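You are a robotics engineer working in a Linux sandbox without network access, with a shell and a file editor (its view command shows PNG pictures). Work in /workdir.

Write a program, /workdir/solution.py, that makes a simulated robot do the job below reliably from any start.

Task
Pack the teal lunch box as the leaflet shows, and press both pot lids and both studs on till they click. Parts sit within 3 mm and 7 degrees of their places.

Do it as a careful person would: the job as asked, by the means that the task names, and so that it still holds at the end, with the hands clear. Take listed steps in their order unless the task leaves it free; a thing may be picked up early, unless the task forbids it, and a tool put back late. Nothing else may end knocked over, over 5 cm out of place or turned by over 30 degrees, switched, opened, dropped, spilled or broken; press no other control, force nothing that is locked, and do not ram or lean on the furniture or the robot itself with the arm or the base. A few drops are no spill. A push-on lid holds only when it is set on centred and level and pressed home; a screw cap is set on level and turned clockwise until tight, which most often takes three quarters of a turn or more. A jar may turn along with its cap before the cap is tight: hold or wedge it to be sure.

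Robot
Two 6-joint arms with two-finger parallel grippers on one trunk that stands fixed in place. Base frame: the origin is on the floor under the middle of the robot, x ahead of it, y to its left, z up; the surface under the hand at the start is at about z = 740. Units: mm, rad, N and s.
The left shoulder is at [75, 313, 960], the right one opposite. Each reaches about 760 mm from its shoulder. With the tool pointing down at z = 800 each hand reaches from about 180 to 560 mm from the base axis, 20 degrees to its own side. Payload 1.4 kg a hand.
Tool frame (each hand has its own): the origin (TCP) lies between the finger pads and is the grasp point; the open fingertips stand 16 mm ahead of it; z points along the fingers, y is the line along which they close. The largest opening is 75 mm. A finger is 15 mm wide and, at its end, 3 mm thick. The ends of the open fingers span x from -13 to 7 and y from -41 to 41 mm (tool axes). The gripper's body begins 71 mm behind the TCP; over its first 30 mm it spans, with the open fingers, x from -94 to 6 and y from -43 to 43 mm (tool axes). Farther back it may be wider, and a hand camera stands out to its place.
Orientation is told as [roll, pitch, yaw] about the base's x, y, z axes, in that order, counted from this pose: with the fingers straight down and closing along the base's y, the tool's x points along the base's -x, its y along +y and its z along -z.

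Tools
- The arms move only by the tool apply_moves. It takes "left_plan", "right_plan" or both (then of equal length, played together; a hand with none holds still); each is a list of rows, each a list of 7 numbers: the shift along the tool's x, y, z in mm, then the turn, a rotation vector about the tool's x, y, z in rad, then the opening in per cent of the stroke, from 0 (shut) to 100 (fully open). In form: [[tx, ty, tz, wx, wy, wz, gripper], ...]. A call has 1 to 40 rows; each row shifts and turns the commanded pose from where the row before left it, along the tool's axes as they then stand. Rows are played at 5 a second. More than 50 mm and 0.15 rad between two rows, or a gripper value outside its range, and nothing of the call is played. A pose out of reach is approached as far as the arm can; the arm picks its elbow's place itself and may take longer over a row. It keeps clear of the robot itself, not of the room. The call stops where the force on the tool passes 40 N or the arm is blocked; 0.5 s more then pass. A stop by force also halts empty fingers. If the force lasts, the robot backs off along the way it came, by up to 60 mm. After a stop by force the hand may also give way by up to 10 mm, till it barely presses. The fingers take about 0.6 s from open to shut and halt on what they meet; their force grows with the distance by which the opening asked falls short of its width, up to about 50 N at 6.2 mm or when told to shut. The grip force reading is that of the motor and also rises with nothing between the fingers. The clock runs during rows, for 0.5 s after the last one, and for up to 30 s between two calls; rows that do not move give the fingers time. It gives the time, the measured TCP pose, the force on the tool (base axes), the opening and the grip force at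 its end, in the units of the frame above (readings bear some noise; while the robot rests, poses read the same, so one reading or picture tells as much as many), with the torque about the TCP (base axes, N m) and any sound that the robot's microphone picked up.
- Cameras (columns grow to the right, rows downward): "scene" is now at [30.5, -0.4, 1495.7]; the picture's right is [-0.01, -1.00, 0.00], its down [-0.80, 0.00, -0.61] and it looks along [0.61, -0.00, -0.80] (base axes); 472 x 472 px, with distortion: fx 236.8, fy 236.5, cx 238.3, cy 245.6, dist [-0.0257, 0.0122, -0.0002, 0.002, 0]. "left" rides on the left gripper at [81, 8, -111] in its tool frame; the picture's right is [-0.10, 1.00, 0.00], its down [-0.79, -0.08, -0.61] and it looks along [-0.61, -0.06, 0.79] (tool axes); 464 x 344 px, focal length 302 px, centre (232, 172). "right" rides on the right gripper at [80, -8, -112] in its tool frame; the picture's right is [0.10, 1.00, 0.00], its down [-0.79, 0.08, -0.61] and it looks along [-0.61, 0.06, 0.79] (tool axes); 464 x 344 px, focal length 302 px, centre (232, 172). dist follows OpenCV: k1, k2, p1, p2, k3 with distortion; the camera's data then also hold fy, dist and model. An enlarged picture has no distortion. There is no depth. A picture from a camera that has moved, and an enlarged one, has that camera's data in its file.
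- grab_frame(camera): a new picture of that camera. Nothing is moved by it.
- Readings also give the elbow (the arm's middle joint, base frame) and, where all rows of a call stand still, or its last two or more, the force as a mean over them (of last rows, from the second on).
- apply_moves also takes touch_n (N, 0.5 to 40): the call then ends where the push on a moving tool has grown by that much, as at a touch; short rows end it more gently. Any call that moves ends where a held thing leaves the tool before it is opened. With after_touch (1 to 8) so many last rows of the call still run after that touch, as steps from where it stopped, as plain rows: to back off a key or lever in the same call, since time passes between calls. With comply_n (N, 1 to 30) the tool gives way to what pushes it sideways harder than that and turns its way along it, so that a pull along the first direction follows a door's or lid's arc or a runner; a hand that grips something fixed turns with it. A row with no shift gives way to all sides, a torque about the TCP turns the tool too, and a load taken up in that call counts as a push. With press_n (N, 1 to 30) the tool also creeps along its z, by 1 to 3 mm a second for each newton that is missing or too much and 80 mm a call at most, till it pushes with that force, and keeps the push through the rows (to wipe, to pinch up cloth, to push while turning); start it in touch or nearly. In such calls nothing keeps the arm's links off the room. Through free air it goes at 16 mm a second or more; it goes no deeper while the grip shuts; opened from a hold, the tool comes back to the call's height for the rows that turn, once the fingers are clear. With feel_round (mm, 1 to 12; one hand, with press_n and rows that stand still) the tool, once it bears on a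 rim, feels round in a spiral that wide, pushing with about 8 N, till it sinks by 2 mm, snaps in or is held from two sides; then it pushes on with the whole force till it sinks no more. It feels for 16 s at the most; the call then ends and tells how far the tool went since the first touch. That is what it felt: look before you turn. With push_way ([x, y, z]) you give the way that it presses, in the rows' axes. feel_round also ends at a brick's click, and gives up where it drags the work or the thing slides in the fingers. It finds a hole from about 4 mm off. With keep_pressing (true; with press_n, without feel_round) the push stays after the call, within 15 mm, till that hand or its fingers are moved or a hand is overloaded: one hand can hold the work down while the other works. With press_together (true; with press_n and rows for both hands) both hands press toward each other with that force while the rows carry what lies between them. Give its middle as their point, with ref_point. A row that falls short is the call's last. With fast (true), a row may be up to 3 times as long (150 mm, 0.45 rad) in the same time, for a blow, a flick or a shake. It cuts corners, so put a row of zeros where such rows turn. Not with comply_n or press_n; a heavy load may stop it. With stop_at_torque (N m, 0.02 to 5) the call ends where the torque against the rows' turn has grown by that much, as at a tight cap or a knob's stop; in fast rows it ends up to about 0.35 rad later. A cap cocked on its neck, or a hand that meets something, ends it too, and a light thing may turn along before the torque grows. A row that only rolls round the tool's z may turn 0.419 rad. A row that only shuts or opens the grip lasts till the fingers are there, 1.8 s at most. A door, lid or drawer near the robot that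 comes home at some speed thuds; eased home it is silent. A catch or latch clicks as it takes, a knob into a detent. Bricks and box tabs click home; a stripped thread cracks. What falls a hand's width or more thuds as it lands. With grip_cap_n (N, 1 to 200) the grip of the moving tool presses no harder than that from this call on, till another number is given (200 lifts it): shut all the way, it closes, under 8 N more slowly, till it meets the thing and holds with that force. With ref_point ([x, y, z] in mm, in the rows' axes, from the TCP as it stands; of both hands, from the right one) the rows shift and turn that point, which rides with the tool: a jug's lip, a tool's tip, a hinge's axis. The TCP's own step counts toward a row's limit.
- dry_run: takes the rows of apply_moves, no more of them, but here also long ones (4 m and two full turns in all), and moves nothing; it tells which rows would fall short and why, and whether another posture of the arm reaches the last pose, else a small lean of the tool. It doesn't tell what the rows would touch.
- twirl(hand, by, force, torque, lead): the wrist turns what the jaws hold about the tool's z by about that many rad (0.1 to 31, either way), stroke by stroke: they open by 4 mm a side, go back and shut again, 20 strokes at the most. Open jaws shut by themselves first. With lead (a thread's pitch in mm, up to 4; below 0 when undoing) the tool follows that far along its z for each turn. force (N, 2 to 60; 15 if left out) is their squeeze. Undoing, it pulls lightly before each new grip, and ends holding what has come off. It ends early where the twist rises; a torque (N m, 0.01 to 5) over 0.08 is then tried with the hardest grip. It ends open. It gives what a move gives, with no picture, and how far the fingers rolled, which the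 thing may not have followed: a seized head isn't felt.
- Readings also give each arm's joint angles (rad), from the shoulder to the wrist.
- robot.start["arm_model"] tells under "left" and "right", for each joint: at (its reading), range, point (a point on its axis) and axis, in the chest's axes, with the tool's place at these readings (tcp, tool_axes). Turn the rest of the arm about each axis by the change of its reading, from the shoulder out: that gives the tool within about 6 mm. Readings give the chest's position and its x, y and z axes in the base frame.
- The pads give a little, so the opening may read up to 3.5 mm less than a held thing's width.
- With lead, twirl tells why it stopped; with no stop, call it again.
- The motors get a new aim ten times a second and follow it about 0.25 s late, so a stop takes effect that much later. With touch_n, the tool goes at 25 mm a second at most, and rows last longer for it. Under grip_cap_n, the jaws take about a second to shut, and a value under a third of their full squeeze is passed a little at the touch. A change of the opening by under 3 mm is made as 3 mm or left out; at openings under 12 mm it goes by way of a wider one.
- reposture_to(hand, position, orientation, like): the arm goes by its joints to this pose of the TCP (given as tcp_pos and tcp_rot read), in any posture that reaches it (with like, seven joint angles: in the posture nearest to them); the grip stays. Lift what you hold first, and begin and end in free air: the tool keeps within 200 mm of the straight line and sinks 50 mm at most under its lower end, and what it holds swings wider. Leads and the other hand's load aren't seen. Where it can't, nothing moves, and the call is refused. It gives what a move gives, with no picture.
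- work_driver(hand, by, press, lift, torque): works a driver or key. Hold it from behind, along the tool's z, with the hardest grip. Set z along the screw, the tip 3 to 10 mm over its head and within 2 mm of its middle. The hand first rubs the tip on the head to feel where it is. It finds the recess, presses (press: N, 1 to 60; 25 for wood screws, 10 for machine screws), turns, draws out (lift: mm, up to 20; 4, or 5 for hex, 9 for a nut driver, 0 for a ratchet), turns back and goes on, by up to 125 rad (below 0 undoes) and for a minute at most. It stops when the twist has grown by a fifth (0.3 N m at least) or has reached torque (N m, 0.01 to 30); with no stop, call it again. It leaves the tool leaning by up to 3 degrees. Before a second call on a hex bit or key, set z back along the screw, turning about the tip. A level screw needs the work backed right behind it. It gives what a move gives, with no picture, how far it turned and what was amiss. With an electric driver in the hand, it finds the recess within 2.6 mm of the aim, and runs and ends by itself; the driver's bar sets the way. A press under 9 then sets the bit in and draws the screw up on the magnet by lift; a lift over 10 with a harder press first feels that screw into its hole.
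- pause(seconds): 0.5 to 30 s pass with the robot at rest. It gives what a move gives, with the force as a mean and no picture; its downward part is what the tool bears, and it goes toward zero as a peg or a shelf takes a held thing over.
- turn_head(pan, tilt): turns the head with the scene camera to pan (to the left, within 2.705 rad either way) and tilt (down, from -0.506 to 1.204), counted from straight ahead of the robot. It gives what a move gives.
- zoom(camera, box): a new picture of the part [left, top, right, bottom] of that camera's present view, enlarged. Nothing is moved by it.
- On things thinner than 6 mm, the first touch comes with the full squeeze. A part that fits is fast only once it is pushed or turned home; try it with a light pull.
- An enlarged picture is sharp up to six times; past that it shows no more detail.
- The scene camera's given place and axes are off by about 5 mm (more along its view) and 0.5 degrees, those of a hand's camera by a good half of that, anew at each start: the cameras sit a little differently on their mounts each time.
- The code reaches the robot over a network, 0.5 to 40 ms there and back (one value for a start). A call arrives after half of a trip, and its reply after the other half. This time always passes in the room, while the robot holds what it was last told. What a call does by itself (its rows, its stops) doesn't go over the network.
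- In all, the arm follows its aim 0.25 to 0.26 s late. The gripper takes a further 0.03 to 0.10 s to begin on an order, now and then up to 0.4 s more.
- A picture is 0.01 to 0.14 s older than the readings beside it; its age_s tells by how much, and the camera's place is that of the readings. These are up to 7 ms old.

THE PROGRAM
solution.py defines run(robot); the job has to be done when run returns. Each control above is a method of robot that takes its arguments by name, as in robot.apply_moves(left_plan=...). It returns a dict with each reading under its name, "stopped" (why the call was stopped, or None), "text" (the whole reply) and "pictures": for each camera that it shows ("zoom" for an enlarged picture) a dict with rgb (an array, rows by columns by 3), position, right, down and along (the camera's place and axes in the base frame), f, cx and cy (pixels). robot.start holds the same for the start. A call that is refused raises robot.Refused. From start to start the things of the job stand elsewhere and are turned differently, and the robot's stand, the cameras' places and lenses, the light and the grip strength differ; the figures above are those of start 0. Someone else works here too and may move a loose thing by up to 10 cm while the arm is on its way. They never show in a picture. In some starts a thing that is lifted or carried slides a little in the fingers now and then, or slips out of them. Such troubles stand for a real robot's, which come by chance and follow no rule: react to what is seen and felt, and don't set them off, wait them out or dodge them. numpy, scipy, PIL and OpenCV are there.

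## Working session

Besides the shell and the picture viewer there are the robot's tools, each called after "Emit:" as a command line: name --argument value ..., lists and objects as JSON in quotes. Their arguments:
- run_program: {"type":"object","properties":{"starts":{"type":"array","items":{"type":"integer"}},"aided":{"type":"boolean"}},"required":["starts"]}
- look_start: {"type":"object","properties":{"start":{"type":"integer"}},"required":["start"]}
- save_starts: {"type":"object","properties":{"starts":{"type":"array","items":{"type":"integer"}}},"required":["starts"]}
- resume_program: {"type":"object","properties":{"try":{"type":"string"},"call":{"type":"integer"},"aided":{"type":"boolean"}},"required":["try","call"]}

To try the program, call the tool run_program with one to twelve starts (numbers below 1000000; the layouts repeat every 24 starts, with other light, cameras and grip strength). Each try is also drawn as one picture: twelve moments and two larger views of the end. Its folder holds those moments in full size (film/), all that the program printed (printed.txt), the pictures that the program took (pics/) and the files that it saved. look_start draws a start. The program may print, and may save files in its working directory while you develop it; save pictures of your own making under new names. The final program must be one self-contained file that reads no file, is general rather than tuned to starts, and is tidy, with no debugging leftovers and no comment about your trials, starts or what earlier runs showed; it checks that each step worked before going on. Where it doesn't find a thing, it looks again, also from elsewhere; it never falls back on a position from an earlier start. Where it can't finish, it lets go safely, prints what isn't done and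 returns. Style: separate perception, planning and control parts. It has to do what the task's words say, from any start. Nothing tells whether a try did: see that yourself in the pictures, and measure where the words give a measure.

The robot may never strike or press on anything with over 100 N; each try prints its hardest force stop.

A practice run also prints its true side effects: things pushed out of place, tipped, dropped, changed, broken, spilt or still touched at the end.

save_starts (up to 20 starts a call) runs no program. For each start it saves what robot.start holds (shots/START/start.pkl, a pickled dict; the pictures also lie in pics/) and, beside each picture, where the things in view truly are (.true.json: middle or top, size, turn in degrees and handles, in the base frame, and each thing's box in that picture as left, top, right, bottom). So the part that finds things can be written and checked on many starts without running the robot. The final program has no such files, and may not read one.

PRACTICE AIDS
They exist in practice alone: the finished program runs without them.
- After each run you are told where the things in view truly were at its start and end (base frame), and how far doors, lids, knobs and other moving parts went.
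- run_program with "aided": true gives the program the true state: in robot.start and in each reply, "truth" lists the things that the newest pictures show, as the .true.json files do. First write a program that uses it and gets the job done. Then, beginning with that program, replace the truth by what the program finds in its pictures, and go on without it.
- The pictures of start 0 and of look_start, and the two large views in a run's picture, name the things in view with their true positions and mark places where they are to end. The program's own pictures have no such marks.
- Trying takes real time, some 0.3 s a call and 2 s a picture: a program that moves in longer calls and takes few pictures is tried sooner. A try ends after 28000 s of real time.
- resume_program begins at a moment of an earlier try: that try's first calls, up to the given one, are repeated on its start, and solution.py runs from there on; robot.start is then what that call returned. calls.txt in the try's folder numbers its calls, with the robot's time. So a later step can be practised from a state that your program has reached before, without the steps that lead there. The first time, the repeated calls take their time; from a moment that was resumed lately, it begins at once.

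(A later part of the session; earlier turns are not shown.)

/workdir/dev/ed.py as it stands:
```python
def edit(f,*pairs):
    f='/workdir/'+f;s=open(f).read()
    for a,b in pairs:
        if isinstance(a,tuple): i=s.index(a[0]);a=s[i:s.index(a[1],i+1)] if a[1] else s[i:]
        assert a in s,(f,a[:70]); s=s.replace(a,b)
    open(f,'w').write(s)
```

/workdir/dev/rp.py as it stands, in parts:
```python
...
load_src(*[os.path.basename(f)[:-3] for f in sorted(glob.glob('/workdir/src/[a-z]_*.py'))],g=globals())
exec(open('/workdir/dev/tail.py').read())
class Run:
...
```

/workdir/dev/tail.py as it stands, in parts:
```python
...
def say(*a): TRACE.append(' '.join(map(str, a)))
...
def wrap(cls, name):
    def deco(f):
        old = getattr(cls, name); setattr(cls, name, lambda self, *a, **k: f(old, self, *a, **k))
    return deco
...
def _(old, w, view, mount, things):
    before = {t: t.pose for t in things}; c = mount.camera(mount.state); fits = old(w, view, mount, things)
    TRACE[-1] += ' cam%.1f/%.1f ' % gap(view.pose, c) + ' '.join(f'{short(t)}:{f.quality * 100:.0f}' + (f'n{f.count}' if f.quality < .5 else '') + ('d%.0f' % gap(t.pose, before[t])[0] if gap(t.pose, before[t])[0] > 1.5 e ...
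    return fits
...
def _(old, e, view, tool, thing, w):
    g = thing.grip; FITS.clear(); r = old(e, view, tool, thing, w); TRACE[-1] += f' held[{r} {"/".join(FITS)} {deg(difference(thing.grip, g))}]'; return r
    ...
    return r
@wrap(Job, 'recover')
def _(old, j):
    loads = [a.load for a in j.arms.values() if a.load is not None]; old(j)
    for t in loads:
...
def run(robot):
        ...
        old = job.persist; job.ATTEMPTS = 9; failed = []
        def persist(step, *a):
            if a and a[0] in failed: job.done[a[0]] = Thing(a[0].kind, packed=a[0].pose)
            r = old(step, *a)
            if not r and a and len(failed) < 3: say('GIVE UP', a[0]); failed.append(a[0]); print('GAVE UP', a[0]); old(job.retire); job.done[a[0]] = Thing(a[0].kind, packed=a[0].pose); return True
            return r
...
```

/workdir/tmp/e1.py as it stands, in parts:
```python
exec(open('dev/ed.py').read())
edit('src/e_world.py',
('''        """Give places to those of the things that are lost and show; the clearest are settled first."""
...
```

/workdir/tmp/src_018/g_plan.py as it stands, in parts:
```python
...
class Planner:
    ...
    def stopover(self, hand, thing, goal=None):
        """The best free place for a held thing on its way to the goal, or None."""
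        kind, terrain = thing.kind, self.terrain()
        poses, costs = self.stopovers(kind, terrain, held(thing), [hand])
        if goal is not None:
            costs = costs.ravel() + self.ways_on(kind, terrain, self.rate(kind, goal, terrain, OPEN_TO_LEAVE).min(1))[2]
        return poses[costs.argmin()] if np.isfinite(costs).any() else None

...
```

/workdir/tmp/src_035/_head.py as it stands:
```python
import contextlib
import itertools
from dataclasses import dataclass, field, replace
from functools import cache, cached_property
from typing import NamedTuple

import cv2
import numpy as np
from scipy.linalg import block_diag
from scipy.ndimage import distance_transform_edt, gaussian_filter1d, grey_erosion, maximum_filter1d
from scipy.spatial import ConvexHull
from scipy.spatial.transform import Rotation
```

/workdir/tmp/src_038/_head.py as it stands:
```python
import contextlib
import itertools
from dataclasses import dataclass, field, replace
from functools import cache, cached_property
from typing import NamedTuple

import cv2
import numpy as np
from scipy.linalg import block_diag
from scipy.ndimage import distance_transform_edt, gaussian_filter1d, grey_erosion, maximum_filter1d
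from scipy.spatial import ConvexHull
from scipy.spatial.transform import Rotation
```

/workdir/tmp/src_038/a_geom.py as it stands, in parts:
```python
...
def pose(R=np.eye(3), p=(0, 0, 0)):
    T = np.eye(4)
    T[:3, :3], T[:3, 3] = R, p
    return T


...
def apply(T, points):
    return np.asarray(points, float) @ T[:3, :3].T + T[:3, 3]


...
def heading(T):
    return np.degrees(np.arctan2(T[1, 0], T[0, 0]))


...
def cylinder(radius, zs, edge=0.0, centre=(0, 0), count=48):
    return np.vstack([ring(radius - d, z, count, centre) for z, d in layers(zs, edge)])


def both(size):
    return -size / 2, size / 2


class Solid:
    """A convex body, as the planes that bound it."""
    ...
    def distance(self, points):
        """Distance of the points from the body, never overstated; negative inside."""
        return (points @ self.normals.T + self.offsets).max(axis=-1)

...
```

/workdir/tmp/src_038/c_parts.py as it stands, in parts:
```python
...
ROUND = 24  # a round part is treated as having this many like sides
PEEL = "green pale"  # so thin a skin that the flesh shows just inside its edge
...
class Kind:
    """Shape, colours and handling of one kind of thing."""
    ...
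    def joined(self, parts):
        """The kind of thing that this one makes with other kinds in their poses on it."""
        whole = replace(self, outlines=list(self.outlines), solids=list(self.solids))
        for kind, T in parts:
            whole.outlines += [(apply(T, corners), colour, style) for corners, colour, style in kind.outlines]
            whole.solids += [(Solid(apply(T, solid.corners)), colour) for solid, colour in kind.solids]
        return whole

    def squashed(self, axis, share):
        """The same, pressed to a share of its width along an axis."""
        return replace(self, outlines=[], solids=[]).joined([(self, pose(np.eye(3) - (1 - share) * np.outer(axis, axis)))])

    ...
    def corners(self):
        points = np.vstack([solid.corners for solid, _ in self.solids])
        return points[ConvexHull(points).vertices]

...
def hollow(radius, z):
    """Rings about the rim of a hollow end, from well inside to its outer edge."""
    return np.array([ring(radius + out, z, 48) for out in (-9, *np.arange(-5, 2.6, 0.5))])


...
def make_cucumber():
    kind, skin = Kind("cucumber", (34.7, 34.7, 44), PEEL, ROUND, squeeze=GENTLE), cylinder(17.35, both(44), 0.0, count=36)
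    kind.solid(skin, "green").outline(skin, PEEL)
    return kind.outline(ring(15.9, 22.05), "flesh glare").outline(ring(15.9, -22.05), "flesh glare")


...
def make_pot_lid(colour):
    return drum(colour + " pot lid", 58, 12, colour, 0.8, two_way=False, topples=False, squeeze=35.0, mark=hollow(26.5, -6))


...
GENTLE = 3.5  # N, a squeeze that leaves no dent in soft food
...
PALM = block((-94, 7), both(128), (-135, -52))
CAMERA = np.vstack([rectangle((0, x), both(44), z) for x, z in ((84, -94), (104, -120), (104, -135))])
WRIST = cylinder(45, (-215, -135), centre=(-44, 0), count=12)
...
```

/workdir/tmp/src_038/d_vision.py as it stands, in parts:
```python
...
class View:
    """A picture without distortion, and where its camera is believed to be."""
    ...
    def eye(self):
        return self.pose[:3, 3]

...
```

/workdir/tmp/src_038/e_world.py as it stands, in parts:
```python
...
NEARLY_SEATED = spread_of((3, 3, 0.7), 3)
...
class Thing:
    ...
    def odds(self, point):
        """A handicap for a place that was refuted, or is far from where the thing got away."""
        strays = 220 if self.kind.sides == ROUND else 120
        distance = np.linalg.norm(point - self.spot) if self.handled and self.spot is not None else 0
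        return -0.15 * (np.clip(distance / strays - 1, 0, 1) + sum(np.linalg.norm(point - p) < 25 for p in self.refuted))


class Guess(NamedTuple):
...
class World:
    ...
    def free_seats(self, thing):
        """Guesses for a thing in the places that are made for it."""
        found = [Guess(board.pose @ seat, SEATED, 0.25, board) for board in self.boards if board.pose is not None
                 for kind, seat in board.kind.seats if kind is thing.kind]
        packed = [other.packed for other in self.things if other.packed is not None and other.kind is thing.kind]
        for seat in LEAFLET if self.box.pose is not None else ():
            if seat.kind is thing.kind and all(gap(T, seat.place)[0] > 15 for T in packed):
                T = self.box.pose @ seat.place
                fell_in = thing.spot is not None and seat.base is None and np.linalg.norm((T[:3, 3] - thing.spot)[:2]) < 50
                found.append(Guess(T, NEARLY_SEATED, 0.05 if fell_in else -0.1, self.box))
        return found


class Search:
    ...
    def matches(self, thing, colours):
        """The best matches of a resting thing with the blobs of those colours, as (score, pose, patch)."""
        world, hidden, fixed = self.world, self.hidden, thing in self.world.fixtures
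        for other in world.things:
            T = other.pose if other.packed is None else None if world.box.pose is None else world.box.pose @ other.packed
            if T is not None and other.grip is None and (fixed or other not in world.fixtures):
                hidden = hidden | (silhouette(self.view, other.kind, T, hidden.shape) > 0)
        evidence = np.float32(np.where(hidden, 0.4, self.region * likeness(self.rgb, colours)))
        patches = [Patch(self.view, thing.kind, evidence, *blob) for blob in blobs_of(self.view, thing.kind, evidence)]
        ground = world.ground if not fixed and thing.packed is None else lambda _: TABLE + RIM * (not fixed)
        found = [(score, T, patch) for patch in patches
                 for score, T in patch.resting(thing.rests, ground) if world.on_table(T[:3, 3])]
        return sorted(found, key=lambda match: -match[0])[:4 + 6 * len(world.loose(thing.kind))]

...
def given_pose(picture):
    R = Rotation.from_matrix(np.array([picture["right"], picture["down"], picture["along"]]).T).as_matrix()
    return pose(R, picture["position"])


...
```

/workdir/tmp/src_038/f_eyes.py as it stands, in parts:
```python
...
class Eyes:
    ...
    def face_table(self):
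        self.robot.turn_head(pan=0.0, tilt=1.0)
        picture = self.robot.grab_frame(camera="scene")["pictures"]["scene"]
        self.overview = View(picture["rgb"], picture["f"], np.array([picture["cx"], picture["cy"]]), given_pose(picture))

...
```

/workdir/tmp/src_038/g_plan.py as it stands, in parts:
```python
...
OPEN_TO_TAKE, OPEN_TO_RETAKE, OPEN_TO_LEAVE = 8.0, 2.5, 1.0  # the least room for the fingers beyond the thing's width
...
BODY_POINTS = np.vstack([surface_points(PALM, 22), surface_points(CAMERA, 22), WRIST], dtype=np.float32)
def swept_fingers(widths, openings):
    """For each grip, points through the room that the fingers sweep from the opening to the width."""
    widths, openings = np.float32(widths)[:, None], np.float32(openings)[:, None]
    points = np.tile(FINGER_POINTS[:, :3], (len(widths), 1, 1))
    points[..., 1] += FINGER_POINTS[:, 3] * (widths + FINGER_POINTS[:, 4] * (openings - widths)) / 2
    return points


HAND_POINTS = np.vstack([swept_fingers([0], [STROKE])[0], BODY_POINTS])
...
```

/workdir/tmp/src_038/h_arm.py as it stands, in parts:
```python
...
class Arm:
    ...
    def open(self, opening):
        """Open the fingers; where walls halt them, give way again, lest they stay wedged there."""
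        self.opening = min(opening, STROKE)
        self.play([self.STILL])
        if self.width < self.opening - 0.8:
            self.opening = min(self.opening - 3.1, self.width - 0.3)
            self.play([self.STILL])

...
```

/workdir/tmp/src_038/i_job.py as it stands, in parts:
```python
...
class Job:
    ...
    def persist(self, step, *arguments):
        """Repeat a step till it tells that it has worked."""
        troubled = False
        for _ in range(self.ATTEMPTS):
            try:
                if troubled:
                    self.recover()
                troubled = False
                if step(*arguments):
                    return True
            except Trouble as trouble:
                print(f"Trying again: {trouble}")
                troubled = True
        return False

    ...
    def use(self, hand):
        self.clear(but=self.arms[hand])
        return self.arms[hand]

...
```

```bash
cd /workdir; sed -n 1,404p src/g_plan.py
```

```text
# ----------------------------------------------------------------------------------------------
# Planning: grasps, stopovers, routes and viewpoints
# ----------------------------------------------------------------------------------------------

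OPEN_TO_TAKE, OPEN_TO_RETAKE, OPEN_TO_LEAVE = 8.0, 2.5, 1.0  # the least room for the fingers beyond the thing's width
PASSING, BACK_OFF = 12.0, 100.0  # when a thing changes hands: the same room, and how far a hand draws back


def finger_points():
    """Points through both fingers: x, y beyond the opening, z, the side, and how far out in the finger (0 to 1)."""
    points = []
    for z in (16, 13, 10, 6, 2, -2, -6, -10, -15, -21, -28, -35, -42, -50):
        x0, x1, y0, y1 = (np.interp(-z, -FINGER[:, 0], column) for column in FINGER.T[1:])
        for x in np.linspace(x0, x1, 2 + int((x1 - x0) / (4.5 if z > -20 else 12))):
            points += [(x, side * (y0 + out * (y1 - y0)), z, side, out) for out in (0, 0.5, 1) for side in (-1, 1)]
    return np.float32(points)


FINGER_POINTS = finger_points()
BODY_POINTS = np.vstack([surface_points(PALM, 22), surface_points(CAMERA, 22), WRIST], dtype=np.float32)


def swept_fingers(widths, openings):
    """For each grip, points through the room that the fingers sweep from the opening to the width."""
    widths, openings = np.float32(widths)[:, None], np.float32(openings)[:, None]
    points = np.tile(FINGER_POINTS[:, :3], (len(widths), 1, 1))
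    points[..., 1] += FINGER_POINTS[:, 3] * (widths + FINGER_POINTS[:, 4] * (openings - widths)) / 2
    return points


HAND_POINTS = np.vstack([swept_fingers([0], [STROKE])[0], BODY_POINTS])


def carried(poses, points):
    """The points in each of the poses."""
    poses = np.float32(poses)
    return points @ poses[:, :3, :3].transpose(0, 2, 1) + poses[:, None, :3, 3]


def crowding(terrain, tools, widths, spare):
    """A cost for tool poses that grows as the hand comes near anything, and is infinite if it touches."""
    swept = swept_fingers(widths, np.minimum(widths + spare, STROKE))
    tight, near, wide = terrain.clearance(carried(tools, swept), (0, 1, 2))
    body, = terrain.clearance(carried(tools, BODY_POINTS))
    cost = 0.12 * np.clip(4 - tight, 0, 5) + 1.2 * (near < -0.3) + 0.4 * (wide < -0.3) + 0.04 * np.clip(20 - body, 0, 20)
    return np.where((tight > -0.3) & (body > 4), cost + 2.0 * (wide < -20) * (spare > OPEN_TO_LEAVE), np.inf)


@dataclass(eq=False)
class Grasps:
    """Ways to hold a kind of thing, as the tool's poses in its axes; its symmetries give the rest."""
    poses: np.ndarray
    widths: np.ndarray
    costs: np.ndarray


def pinch_offsets(half):
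    """Where the pads may bear on a face that reaches so far from its middle."""
    if half < 12:
        offsets = [0, max(8.5 - half, half - 5), max(10 - half, half - 5), max(half - 3.5, 0)]
    else:
        offsets = [0, half - 5, half - 10, half - 15] + ([12, 40] if half > 60 else [])
    return {way * offset for offset in offsets for way in (-1, 1)}


@cache
def grasps_of(kind):
    halves, axes, found = np.array(kind.size) / 2, np.eye(3), []
    tip = np.array([(x, 0, z - PINCH) for z, *xs in FINGER[:5, :3] for x in xs])
    for closing in {2: (0, 1, 2), 4: (0, 2), ROUND: (0,)}[kind.sides]:
        across = [k for k in range(3) if k != closing]
        offsets = [pinch_offsets(halves[k]) if kind.sides != ROUND or k == 2 else {0.0} for k in across]
        for angle in np.radians(np.arange(0, 360, 7.5)) if kind.size[closing] < STROKE - 6 else ():
            along = np.cos(angle) * axes[across[0]] + np.sin(angle) * axes[across[1]]
            R = np.array([np.cross(axes[closing], along), axes[closing], along]).T
            for pinch in np.array(list(itertools.product(*offsets))) @ axes[across]:
                margins = np.maximum(halves - np.abs(pinch), 0)[across]
                bite = (halves - ((pinch + tip @ R.T) * np.sign(pinch)).min(axis=0))[across].min()
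                if (pinch * along).max() < 0.01 and bite > 1.3 and (np.count_nonzero(pinch) < 2 or margins.min() > 9
                                                                    or halves.max() > 60):
                    depth = min(margins.min(), 14) + 16 - PINCH
                    edge_on = kind.size[closing] < 6  # the camera cannot tell how a plate sits that is held by its faces
                    found.append((pose(R, pinch) @ shift(0, 0, -PINCH), kind.size[closing],
                                  0.07 * (21 - depth) + 4.0 * edge_on))
    poses, widths, costs = map(np.array, zip(*found))
    hand = np.concatenate([swept_fingers(widths + 10, widths + 10)[:, ::3], np.tile(BODY_POINTS, (len(widths), 1, 1))], 1)
    points, free = carried(poses, hand), np.ones(len(poses), bool)
    for solid, _ in kind.solids:
        low, high = solid.corners.min(axis=0) - 1, solid.corners.max(axis=0) + 1
        free &= ~((points > low) & (points < high)).all(axis=2).any(axis=1)
    return Grasps(poses[free], widths[free], costs[free])


def held(thing):
    """The one grasp in which a thing is held."""
    return Grasps(inverse(thing.grip)[None], np.array([thing.width]), np.zeros(1))


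def askew(tools, skew, swing):
    """Tool poses turned about the pads for more reach, so that these meet a thing's faces at an angle.

    Skew tips the pads, and the thing will tip to meet them; swing turns them about the upright.
    """
    pads = tools @ shift(0, 0, PINCH) @ spin(EX, skew)
    pads[..., :3, :3] = turn(EZ * np.radians(swing)) @ pads[..., :3, :3]
    return pads @ shift(0, 0, -PINCH)


def tipped(thing, tool, grip):
    """The tool shifted so that a thing in skewed pads can tip over its foot to meet them."""
    pinch = apply(tool, PINCH * EZ)
    foot = np.r_[pinch[:2], apply(thing.pose, thing.kind.corners)[:, 2].min()]
    return shift(*(foot - apply(tool @ grip @ inverse(thing.pose), foot)) * (1, 1, 0)) @ tool


def room_between(width, tools, widths):
    """The room left between a hand at an opening and the other hand, in each of its poses in the first one's axes."""
    tips = carried(tools, swept_fingers(widths, widths + PASSING + 2)[:, ::2])
    body, room = carried(tools, BODY_POINTS), np.full(len(tools), np.inf)
    pieces = [np.vstack(pair) for pair in zip(fingers(width), fingers(width + PASSING))]
    for solid, margin in [(Solid(piece), 0) for piece in pieces] + [(Solid(piece), 12) for piece in (PALM, CAMERA, WRIST)]:
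        room = np.min([room, solid.distance(tips).min(axis=1) - margin, solid.distance(body).min(axis=1) - 12], axis=0)
    return room


def leaning_tools(outward):
    """Turns of the tool, and their leans in degrees, in which it points down and that way."""
    leans, yaws = np.mgrid[0:51:5, 0:360:15].reshape(2, -1)
    return np.array([spin(np.cross(outward, EZ), lean) @ spin(EZ, yaw) @ pose(DOWN)
                     for lean, yaw in zip(leans, yaws)]), leans


def descent(worth, tolls, starts):
    """On a grid, the cheapest path from any of the starts, with tolls on the way, to a cell that is worth stopping in."""
    steps = np.linalg.norm(np.mgrid[-1:2, -1:2], axis=0) * 0.3
    for _ in range(100):
        worth = np.minimum(worth, grey_erosion(worth, structure=-steps) + tolls + 0.1)
    path = [min(map(tuple, starts), key=lambda cell: worth[cell])]
    while True:
        row, column = path[-1]
        near = worth[row - 1:row + 2, column - 1:column + 2] + steps
        if not near.min() < worth[row, column]:
        path.append(tuple(np.add(np.unravel_index(near.argmin(), (3, 3)), (row - 1, column - 1))))


def strain(mount, tools, middle):
    """A cost for tool poses that grows with the lean, the weight's lever and nearness to the arm's limits."""
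    cost, down = np.full(len(tools), np.inf), np.flatnonzero(tools[:, 2, 2] < -np.cos(np.radians(62)))
    tools = tools[down]
    ease = np.minimum(mount.ease(tools), mount.ease(raised(tools, 70)) + 0.4)
    arm = np.linalg.norm((tools[:, :2, 3] + PINCH * tools[:, :2, 2] - middle[:2]), axis=1)
    lean = np.arccos(np.clip(-tools[:, 2, 2], 0, 1))
    cost[down] = np.where(ease > 0, 1.5 * (1 - np.minimum(ease, 1)) ** 2 + 0.8 * lean ** 2 + 0.025 * arm, np.inf)
    return cost


@dataclass(eq=False)
class Leg:
    """One carry: the hand, its pose in the thing's axes, and whether it goes right to the goal."""
    hand: str
    grasp: np.ndarray
    width: float
    cost: float
    direct: bool = False
    skew: float = 0.0
    swing: float = 0.0
    offer: np.ndarray = None  # the pose of the other tool, if that hands the thing over

    @property
    def spare(self):
        return 0.4 * abs(self.skew) + 0.6 * abs(self.swing)

    def tool(self, T):
        """Where the tool takes the thing in that pose."""
        return askew(T @ self.grasp, self.skew, self.swing)


class Planner:
    LEG_COST, HANDOVER_COST, FAILURE_COST = 3.0, 9.0, 1.5
    SLANTS = sorted(itertools.product(range(-24, 25, 4), (0,)), key=np.linalg.norm) + [
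        (skew, swing * way) for swing in (10, 20, 28, 34, 40) for skew in (0, 4, -4, 8, -8, 14, -14) for way in (-1, 1)]
    OFFERS = np.array([pose(R) for R in Rotation.random(3000, random_state=0).as_matrix()])
    COLUMNS = [cylinder(80, (TABLE, 1250), centre=(60, y)) for y in (-300, 300)]  # the arms' bases
    BOUNDS = [block((-60, 166), both(1700), (TABLE, 918)), block((775, 900), both(1700), (TABLE, 1100))]  # robot, wall
    CLEARANCE = 20.0  # under the hand and its load on the way

    def __init__(self, world, mounts):
        self.world, self.mounts = world, mounts
        self.failures, self.failed_handovers = [], 0  # failures: the tool's poses in which taking or putting went wrong

    def terrain(self, but=None, columns=True):
        return self.world.terrain(but, [COUNTER + self.world.middle, *self.BOUNDS, *self.COLUMNS * columns])

    def rate(self, kind, T, terrain, spare, grasps=None, hands=HANDS, slant=(0, 0)):
        """For a thing in a pose: the cost of each grasp, by hand, symmetry and grasp."""
        grasps = grasps or grasps_of(kind)
        tools = askew(((T @ kind.symmetries)[:, None] @ grasps.poses).reshape(-1, 4, 4), *slant)
        costs = np.array([strain(self.mounts[hand], tools, T[:3, 3]) for hand in hands])
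        for failure in self.failures:
            unlike = np.sum(((tools - failure)[:, :3] / (0.4, 0.4, 0.4, 20)) ** 2, axis=(1, 2))
            costs += self.FAILURE_COST * np.exp(-unlike)
        widths, useful = np.tile(grasps.widths, len(kind.symmetries)), np.flatnonzero(np.isfinite(costs).any(axis=0))
        for part in np.array_split(useful, 1 + len(useful) // 300):
            costs[:, part] += crowding(terrain, tools[part], widths[part], spare)
        return costs.reshape(len(hands), len(kind.symmetries), -1)

    def first_leg(self, thing, goal):
        """The first carry of the cheapest way to the goal, with changes of grip on the table or in the air; or None."""
        roomy = self.first_leg_with(OPEN_TO_TAKE, thing, goal)
        if roomy is not None and roomy.cost < 2 * self.LEG_COST:
            return roomy
        tight = self.first_leg_with(OPEN_TO_RETAKE, thing, goal)
        return roomy if tight is None or (roomy is not None and roomy.cost < tight.cost + self.LEG_COST) else tight

    def first_leg_with(self, spare, thing, goal):
        kind, terrain, grasps = thing.kind, self.terrain(but=thing), grasps_of(thing.kind)
        direct, slants, taking = self.rate(kind, goal, terrain, OPEN_TO_LEAVE).min(axis=1), [], []
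        for skew, swing in self.SLANTS:
            size, toll = abs(skew) + abs(swing), 0.15 * abs(skew) + 0.4 * abs(swing)
            if not taking or (np.min(taking, axis=(0, 2)) + direct.clip(0, 10)).min() > 2.0 + 0.1 * size + toll:
                costs = self.rate(kind, thing.pose, terrain, spare + 0.4 * size, slant=(skew, swing))
                taking.append(costs + grasps.costs * (1 + size / 3) + toll)
                slants.append((skew, swing))
        taking = np.array(taking)
        start = taking.min(axis=(0, 2))
        total = start + direct
        if total.min() > start.min() + self.LEG_COST + 1:
            onward = self.ways_on(thing, terrain, direct)[0]
            total = start + onward
            for hand, grasp in np.array(np.unravel_index(start.argsort(axis=None)[:40], start.shape)).T:
                passed = self.handover(HANDS[hand], thing, grasps.poses[grasp], grasps.widths[grasp], onward,
                                       total.min() - start[hand, grasp] if np.isfinite(start[hand, grasp]) else 0)
                if passed is not None:
                    total[hand, grasp] = start[hand, grasp] + passed.cost
        if not np.isfinite(total.min()):
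            return None
        hand, grasp = np.unravel_index(total.argmin(), total.shape)
        slant, symmetry = np.unravel_index(taking[:, hand, :, grasp].argmin(), (len(slants), len(kind.symmetries)))
        return Leg(HANDS[hand], kind.symmetries[symmetry] @ grasps.poses[grasp], grasps.widths[grasp], total.min(),
                   total.min() >= (start + direct)[hand, grasp], *slants[slant])

    def ways_on(self, thing, terrain, direct):
        """The cost of the rest of the way, with up to two stopovers: for each hand and grasp, and from each stopover."""
        poses, costs = self.stopovers(thing, terrain)
        flat = costs.reshape(len(poses), direct.size)
        taking = flat + np.tile(grasps_of(thing.kind).costs, len(HANDS)) + self.LEG_COST
        onward = direct.ravel()
        for _ in range(2):
            rest = (taking + onward).min(axis=1)
            onward = np.minimum(onward, (flat + rest[:, None]).min(axis=0, initial=np.inf))
        return onward.reshape(direct.shape), rest

    def change_of_grip(self, hand, thing, goal):
        """The best way on for a held thing: a free spot to put it on, and a handover if that is better. Or None."""
        terrain = self.terrain()
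        onward, rest = self.ways_on(thing, terrain, self.rate(thing.kind, goal, terrain, OPEN_TO_LEAVE).min(axis=1))
        poses, costs = self.stopovers(thing, terrain, held(thing), [hand])
        costs = costs.ravel() + np.minimum(rest, 100)
        best = costs.min(initial=np.inf)
        return (poses[costs.argmin()] if np.isfinite(best) else None,
                self.handover(hand, thing, inverse(thing.grip), thing.width, onward, best))

    def handover(self, hand, thing, grasp, width, onward, limit):
        """The best leg that begins with the other hand taking a thing from this one, if it costs less than the limit."""
        taker, kind, grasps, best = 1 - HANDS.index(hand), thing.kind, grasps_of(thing.kind), None
        tools = (inverse(grasp) @ kind.symmetries)[:, None] @ grasps.poses
        toll = self.HANDOVER_COST + self.LEG_COST * self.failed_handovers
        costs = np.where(tools[..., 2, 2] < -0.15, toll + grasps.costs + onward[taker], np.inf)
        order = np.array(np.unravel_index(costs.argsort(axis=None), costs.shape))[:, :(costs < limit).sum()]
        for symmetries, picks in np.array_split(order[:, :1200], 8, axis=1) if thing.may_tip else ():
            if len(picks) and costs[symmetries[0], picks[0]] < limit:
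                room = room_between(width, tools[symmetries, picks], grasps.widths[picks])
                rated = np.where(room > 2.5, costs[symmetries, picks] + 0.1 * np.clip(10 - room, 0, 10) ** 2, np.inf)
                for k in rated.argsort()[:8]:
                    if rated[k] < limit and (offer := self.offer(hand, tools[symmetries[k], picks[k]])) is not None:
                        best, limit = Leg(HANDS[taker], kind.symmetries[symmetries[k]] @ grasps.poses[picks[k]],
                                          grasps.widths[picks[k]], rated[k], offer=offer), rated[k]
        return best

    def offer(self, hand, other):
        """A pose of a tool in free air for which the other tool can be at that pose from it; or None."""
        giving = shift(400, 0, 970) @ self.OFFERS
        worth = np.full(len(giving), np.inf)
        for name, tools in zip((hand, HANDS[1 - HANDS.index(hand)]), (giving, giving @ other)):
            mount, inward = self.mounts[name], tools[:, 1, 2] * (-1 if name == "left" else 1)
            worth = np.min([worth, mount.ease(tools), mount.ease(tools @ shift(0, 0, -BACK_OFF)), 3 * (inward - 0.4),
                            3 * (0.45 - tools[:, 2, 2])], axis=0)
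        return giving[worth.argmax()] if worth.max() > 0.3 else None

    def stopovers(self, thing, terrain, grasps=None, hands=HANDS):
        """Poses on free spots of the table, and the cost of each grasp there by hand."""
        kind, grasps, poses, costs = thing.kind, grasps or grasps_of(thing.kind), [], []
        spots, bare = self.free_spots(terrain, kind.radius), Terrain()
        for rest in kind.rests if thing.may_tip else kind.rests[:1]:
            tools = (rest @ kind.symmetries)[:, None] @ grasps.poses
            symmetry, grasp = np.nonzero(tools[..., 2, 2] < -np.cos(np.radians(58)))
            tools, rest = tools[symmetry, grasp] @ np.eye(4), kind.standing(rest, TABLE)
            tight = crowding(bare, shift(450, 0, rest[2, 3]) @ tools, grasps.widths[grasp], OPEN_TO_TAKE)
            tools, grasp, tight = (a[np.isfinite(tight)] for a in (tools, grasp, tight))
            upright_round = kind.sides == ROUND and abs(rest[2, 2]) > 0.5
            for spot, yaw in itertools.product(spots, range(0, 1 if upright_round else 360, 30)):
                T = shift(*spot, 0) @ spin(EZ, yaw)
                placed, cost = raised(T @ tools, rest[2, 3]), np.full((len(hands), len(grasps.costs)), np.inf)
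                for row, hand in zip(cost, hands):
                    each = strain(self.mounts[hand], placed, T[:3, 3]) + tight + 0.15 / kind.steadiness(rest)
                    useful = np.flatnonzero(np.isfinite(each))
                    blocked = terrain.clearance(carried(placed[useful], BODY_POINTS[::3]))[0] < 12
                    np.minimum.at(row, grasp[useful[~blocked]], each[useful[~blocked]])
                poses.append(T @ rest)
                costs.append(cost)
        return poses, np.float32(costs).reshape(len(poses), len(hands), len(grasps.costs))

    def free_spots(self, terrain, radius):
        """Up to three places on the bare table, apart from each other, with the most room about them."""
        room = cv2.distanceTransform(np.uint8(terrain.maps[-1] < TABLE + 1), cv2.DIST_L2, 3)
        grid = [np.array([x, y]) for x in range(250, 420, 10) for y in np.arange(-380, 381, 10) + self.world.middle[1]]
        spots = []

        def worth(spot):
            space = room[tuple(np.int32(spot - Terrain.CORNER))] - radius
            return min(space, 50) - 0.04 * abs(spot[1]) - 0.05 * abs(spot[0] - 330) if space > 8 else -np.inf

        for spot in sorted(grid, key=worth, reverse=True):
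            if len(spots) < 3 and worth(spot) > -np.inf and all(np.linalg.norm(spot - s) > 110 for s in spots):
                spots.append(spot)
        return spots

    def put_down(self, hand, thing, goal):
        """The goal in that turn among a held thing's symmetries which suits the hand best, or None."""
        costs = self.rate(thing.kind, goal, self.terrain(), OPEN_TO_LEAVE, held(thing), [hand]).ravel()
        return goal @ thing.kind.symmetries[costs.argmin()] if np.isfinite(costs.min()) else None

    def anyhow(self, thing):
        """The pose in which a held thing meets a free spot of the table when the tool points down."""
        spot = next(iter(self.free_spots(self.terrain(), thing.kind.radius)), (300, self.world.middle[1]))
        T = shift(*spot, TABLE + 17) @ pose(DOWN) @ thing.grip
        return max(T, thing.kind.standing(T, TABLE), key=lambda T: T[2, 3])

    def towing(self, thing):
        """How to draw a flat thing nearer with the shut fingers on its top: a hand, and its poses on the way, if any."""
        T, terrain, cell = thing.pose, self.terrain(but=thing), 4
        (thickness, width, length), along = sorted(thing.kind.size), T[:3, np.argmax(thing.kind.size)]
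        hand, level = HANDS[int(T[1, 3] < 0)], self.world.ground(T[:3, 3])
        mount, corners = self.mounts[hand], apply(T, thing.kind.corners)
        if corners[:, 2].max() > level + 25 or thickness > 16:
            return hand, []
        places = np.moveaxis(np.mgrid[:Terrain.SHAPE[0]:cell, :Terrain.SHAPE[1]:cell], 0, -1) + Terrain.CORNER
        free = np.abs(terrain.maps[0, ::cell, ::cell] - level) < 1
        free &= (places[..., 0] < 755) & (np.abs(places[..., 1] - self.world.middle[1]) < 520)
        lack = np.maximum(width / 2 + 12 - cell * distance_transform_edt(free), 0)
        reach = np.maximum(np.linalg.norm(places - mount.kinematics.base[:2], axis=2), 540)
        heads = T[:3, 3] + np.outer((-1, 1), along) * (length - 0.8 * width) / 2 * (length > 2 * width)
        starts = np.int32((heads[:, :2] - Terrain.CORNER) / cell + 0.5)
        path = descent(reach + 3 * lack, 0.005 * lack ** 2 + 1000 * (lack > 16), starts)
        path = gaussian_filter1d(places[tuple(path.T)], 3.0, axis=0, mode="nearest")
        path = np.c_[path, np.full(len(path), level + thickness)][::3]
        turns, leans = leaning_tools(unit((path.mean(axis=0) - mount.kinematics.base) * (1, 1, 0)))
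        tools = np.array([shift(*point) @ turns @ shift(0, 0, -FINGER[0, 0]) for point in path])
        flat = tools.reshape(-1, 4, 4)
        tips, body = (terrain.clearance(carried(flat, points), (k,))[0]
                      for points, k in ((swept_fingers([0], [0])[0], 0), (BODY_POINTS, -1)))
        ease = np.minimum(mount.ease(flat), mount.ease(raised(flat, 40)) + 0.2)
        counts = np.cumprod(((ease > 0.2) & (tips > -2) & (body > 6)).reshape(len(path), -1), axis=0).sum(axis=0)
        best = (counts - leans / 20 + np.minimum(body, 20).reshape(len(path), -1).min(axis=0) / 100).argmax()
        return hand, tools[:counts[best], best]

    def opening(self, tool, width, thing, least):
        """The widest useful opening of the fingers about a thing that keeps them off its neighbours."""
        openings = np.minimum(width + np.array([22, 18, 14, 11, 8, 6, 4]).clip(least), STROKE)
        swept = carried(np.tile(tool, (len(openings), 1, 1)), swept_fingers(np.full(len(openings), width), openings))
        tight, near = self.terrain(but=thing).clearance(swept, (0, 1))
        free = np.flatnonzero(near > min(tight[-1], 1.0) - 1.0)
        return openings[free[0] if len(free) else -1]

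    def route(self, hand, start, goal, load=None):
        """Stretches of poses that lead low but clear from start to above the goal: up, over by the joints, down."""
        mount, terrain = self.mounts[hand], self.terrain(columns=False)
        points = [HAND_POINTS]
        if load is not None:
            points += [np.float32(apply(load.grip, load.kind.skin))]
        points = np.vstack(points)

        def lifts(poses):
            return np.maximum(self.CLEARANCE - terrain.clearance(carried(poses, points))[0], 0)

        first, last = (within_reach(mount, raised(T, lift)) for T, lift in zip((start, goal), lifts([start, goal])))
        a, b, best = mount.joints(first), mount.joints(last), None
        shares = np.linspace(0, 1, 3 + int(np.abs(b - a).max() / 0.03))
        for bulge in (0, 0.3, 0.6, 1.0):
            inward = bulge * (HOME - (a + b) / 2) * (0, 1, 1, 1, 1, 0)
            poses = np.array([mount.tool(a + (b - a) * s + 4 * s * (1 - s) * inward) for s in shares])
            poses = poses if load is None else kept_level(mount, poses, shares)
            needed = maximum_filter1d(lifts(poses), 5)
            poses[:, 2, 3] += arch(shares, needed)
            worth = min(mount.ease(poses).min(), -0.1) - needed.max() / 1000 - bulge / 20
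            if best is None or worth > best[0]:
                best = worth, poses
            if worth > -0.2:
                break
        return [[best[1][0]], list(best[1]), [last]]
```

```bash
cd /workdir; sed -n 141p src/a_geom.py; sed -n 295p src/d_vision.py; cat > dev/unused.py <<'E'
import ast,re,collections,subprocess
s=''.join(open(f).read() for f in ['src/_head.py']+sorted(__import__('glob').glob('src/[a-z]_*.py')))
t=ast.parse(s);defs=set();use=collections.Counter()
for n in ast.walk(t):
    if isinstance(n,(ast.FunctionDef,ast.ClassDef)): defs.add(n.name)
    elif isinstance(n,ast.Name): (defs.add(n.id) if isinstance(n.ctx,ast.Store) else use.update([n.id]))
    elif isinstance(n,ast.Attribute): (defs.add(n.attr) if isinstance(n.ctx,ast.Store) else use.update([n.attr]))
    elif isinstance(n,ast.alias): defs.add(n.asname or n.name)
print('unused:',sorted(d for d in defs if not use[d] and not d.startswith('_')))
for f in ast.walk(t):
    if isinstance(f,ast.FunctionDef):
        loads={n.id for n in ast.walk(f) if isinstance(n,ast.Name) and isinstance(n.ctx,ast.Load)}
        u=[a.arg for a in f.args.args if a.arg not in loads and a.arg!='self']+[n.id for n in ast.walk(f) if isinstance(n,ast.Name) and isinstance(n.ctx,ast.Store) and n.id not in loads and n.id!='_']
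        if u: print(f.name,u)
cols=re.findall(r'^    "(\w+)": \(\(',s,re.M);print([c for c in cols if len(re.findall(r'"[\w ]*\b'+c+r'\b[\w ]*"',s))<2])
E
python3 dev/unused.py
```

```text
    return np.float32(np.vstack([grid[np.abs(solid.distance(grid)) < 0.3 * spacing], corners[::1 + len(corners) // 40]]))
    shade, edge = 1 - light[1:9].min(axis=0) / light[0], (1 - np.minimum.accumulate(chroma[1:]) / chroma[1:]).max(axis=0)
unused: ['heading']
[]
```

```bash
cd /workdir; grep -n "def heading" -B2 -A4 src/a_geom.py; grep -l "heading" dev/*.py; python3 - <<'E'
exec(open('dev/ed.py').read())
edit('src/a_geom.py',('''    return np.float32(np.vstack([grid[np.abs(solid.distance(grid)) < 0.3 * spacing], corners[::1 + len(corners) // 40]]))''',
'''    on_surface = np.abs(solid.distance(grid)) < 0.3 * spacing
    return np.float32(np.vstack([grid[on_surface], corners[::1 + len(corners) // 40]]))'''))
edit('src/c_parts.py',('''        return replace(self, outlines=[], solids=[]).joined([(self, pose(np.eye(3) - (1 - share) * np.outer(axis, axis)))])''',
'''        squash = pose(np.eye(3) - (1 - share) * np.outer(axis, axis))
        return replace(self, outlines=[], solids=[]).joined([(self, squash)])'''),
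('''    kind, skin = Kind("cucumber", (34.7, 34.7, 44), PEEL, ROUND, squeeze=GENTLE), cylinder(17.35, both(44), 0.0, count=36)''',
'''    kind = Kind("cucumber", (34.7, 34.7, 44), PEEL, ROUND, squeeze=GENTLE)
    skin = cylinder(17.35, both(44), 0.0, count=36)'''),
('''topples=False, squeeze=35.0, mark=hollow(26.5, -6))''','''topples=False, squeeze=35.0,
                mark=hollow(26.5, -6))'''))
edit('src/d_vision.py',('''    shade, edge = 1 - light[1:9].min(axis=0) / light[0], (1 - np.minimum.accumulate(chroma[1:]) / chroma[1:]).max(axis=0)''',
'''    shade = 1 - light[1:9].min(axis=0) / light[0]
    edge = (1 - np.minimum.accumulate(chroma[1:]) / chroma[1:]).max(axis=0)'''))
edit('src/e_world.py',('''        return -0.15 * (np.clip(distance / strays - 1, 0, 1) + sum(np.linalg.norm(point - p) < 25 for p in self.refuted))''',
'''        refutals = sum(np.linalg.norm(point - place) < 25 for place in self.refuted)
        return -0.15 * (np.clip(distance / strays - 1, 0, 1) + refutals)'''),
('''                fell_in = thing.spot is not None and seat.base is None and np.linalg.norm((T[:3, 3] - thing.spot)[:2]) < 50
                found.append(Guess(T, NEARLY_SEATED, 0.05 if fell_in else -0.1, self.box))''',
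'''                fell_there = thing.spot is not None and np.linalg.norm((T[:3, 3] - thing.spot)[:2]) < 50
                found.append(Guess(T, NEARLY_SEATED, 0.05 if fell_there and seat.base is None else -0.1, self.box))'''),
('''            T = other.pose if other.packed is None else None if world.box.pose is None else world.box.pose @ other.packed
''','''            T = other.pose
            if other.packed is not None:
                T = None if world.box.pose is None else world.box.pose @ other.packed
'''))
edit('src/f_eyes.py',('''        self.overview = View(picture["rgb"], picture["f"], np.array([picture["cx"], picture["cy"]]), given_pose(picture))''',
'''        centre = np.array([picture["cx"], picture["cy"]])
        self.overview = View(picture["rgb"], picture["f"], centre, given_pose(picture))'''))
edit('src/g_plan.py',('''    cost = 0.12 * np.clip(4 - tight, 0, 5) + 1.2 * (near < -0.3) + 0.4 * (wide < -0.3) + 0.04 * np.clip(20 - body, 0, 20)
    return np.where((tight > -0.3) & (body > 4), cost + 2.0 * (wide < -20) * (spare > OPEN_TO_LEAVE), np.inf)''',
'''    cost = 0.12 * np.clip(4 - tight, 0, 5) + 1.2 * (near < -0.3) + 0.4 * (wide < -0.3)
    cost += 0.04 * np.clip(20 - body, 0, 20) + 2.0 * (wide < -20) * (spare > OPEN_TO_LEAVE)
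    return np.where((tight > -0.3) & (body > 4), cost, np.inf)'''),
("# the camera cannot tell how a plate sits that is held by its faces","# the camera cannot tell how a plate sits if held by its faces"),
('''    hand = np.concatenate([swept_fingers(widths + 10, widths + 10)[:, ::3], np.tile(BODY_POINTS, (len(widths), 1, 1))], 1)
''','''    opened = swept_fingers(widths + 10, widths + 10)[:, ::3]
    hand = np.concatenate([opened, np.tile(BODY_POINTS, (len(widths), 1, 1))], axis=1)
'''),
('''    for solid, margin in [(Solid(piece), 0) for piece in pieces] + [(Solid(piece), 12) for piece in (PALM, CAMERA, WRIST)]:
''','''    for piece, margin in [(piece, 0) for piece in pieces] + [(piece, 12) for piece in (PALM, CAMERA, WRIST)]:
        solid = Solid(piece)
'''),
("to a cell that is worth stopping in.","to a cell worth stopping in."),
("for each hand and grasp, and from each stopover.","by hand and grasp, and from each stopover."),
("The best leg that begins with the other hand taking a thing from this one, if it costs less than the limit.","The best leg that begins with the other hand taking a thing from this one, if it costs under the limit."),
("a hand, and its poses on the way, if any.","a hand and its poses on the way, if any."),
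("@ tools[symmetry, grasp] @ np.eye(4)","@ tools[symmetry, grasp] @ np.eye(4)") if 0 else ("tools[symmetry, grasp] @ np.eye(4), kind","tools[symmetry, grasp], kind"),
('''        points = [HAND_POINTS]
        if load is not None:
            points += [np.float32(apply(load.grip, load.kind.skin))]
        points = np.vstack(points)
''','''        points = HAND_POINTS
        if load is not None:
            points = np.vstack([points, np.float32(apply(load.grip, load.kind.skin))])
'''))
edit('src/i_job.py',('''            except Trouble as trouble:
                print(f"Trying again: {trouble}")''','''            except Exception as trouble:  # whatever went wrong, the hands must still be got clear
                print(f"Trying again: {trouble}")'''))
edit('dev/tail.py',("@wrap(Job, 'recover')\ndef _(old, j):\n","@wrap(Job, 'recover')\ndef _(old, j):\n"),
 ("        def persist(step, *a):\n","""        def persist(step0, *a):
            def step(*b):
                try: return step0(*b)
                except Trouble: raise
                except Exception: say('Error', traceback.format_exc()[-700:]); raise
"""))
E
awk 'length>120{print FILENAME":"FNR": "length}' src/*.py; cat src/a_geom.py | grep -n "^def \|^class " | tr '\n' ' '
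```

```text
71-
72-
73:def heading(T):
74-    return np.degrees(np.arctan2(T[1, 0], T[0, 0]))
75-
76-
77-def ring(radius, z, count=48, centre=(0, 0)):
dev/pf1.py
dev/q.py
dev/sv1.py
9:def unit(v): 13:def turn(vector): 17:def turn_vector(R): 21:def turn_onto(a, b): 27:def pose(R=np.eye(3), p=(0, 0, 0)): 33:def shift(x, y, z): 37:def spin(axis, degrees): 41:def inverse(T): 45:def apply(T, points): 49:def nudged(T, step): 54:def difference(T, origin): 59:def raised(T, height): 63:def gap(A, B): 69:def between(A, B, share): 73:def heading(T): 77:def ring(radius, z, count=48, centre=(0, 0)): 82:def rectangle(xs, ys, z, corner=0.0): 92:def layers(zs, edge): 98:def block(xs, ys, zs, edge=0.0, corner=0.0): 104:def cylinder(radius, zs, edge=0.0, centre=(0, 0), count=48): 108:def both(size): 112:class Solid: 137:def surface_points(corners, spacing): 
```

```bash
cd /workdir; python3 - <<'E'
exec(open('dev/ed.py').read())
edit('src/a_geom.py',('''def heading(T):
    return np.degrees(np.arctan2(T[1, 0], T[0, 0]))


''',''))
E
python3 dev/unused.py; python3 build.py; rm -rf tmp/src_039; cp -r src tmp/src_039
```

```text
unused: []
[]
2842 lines
```

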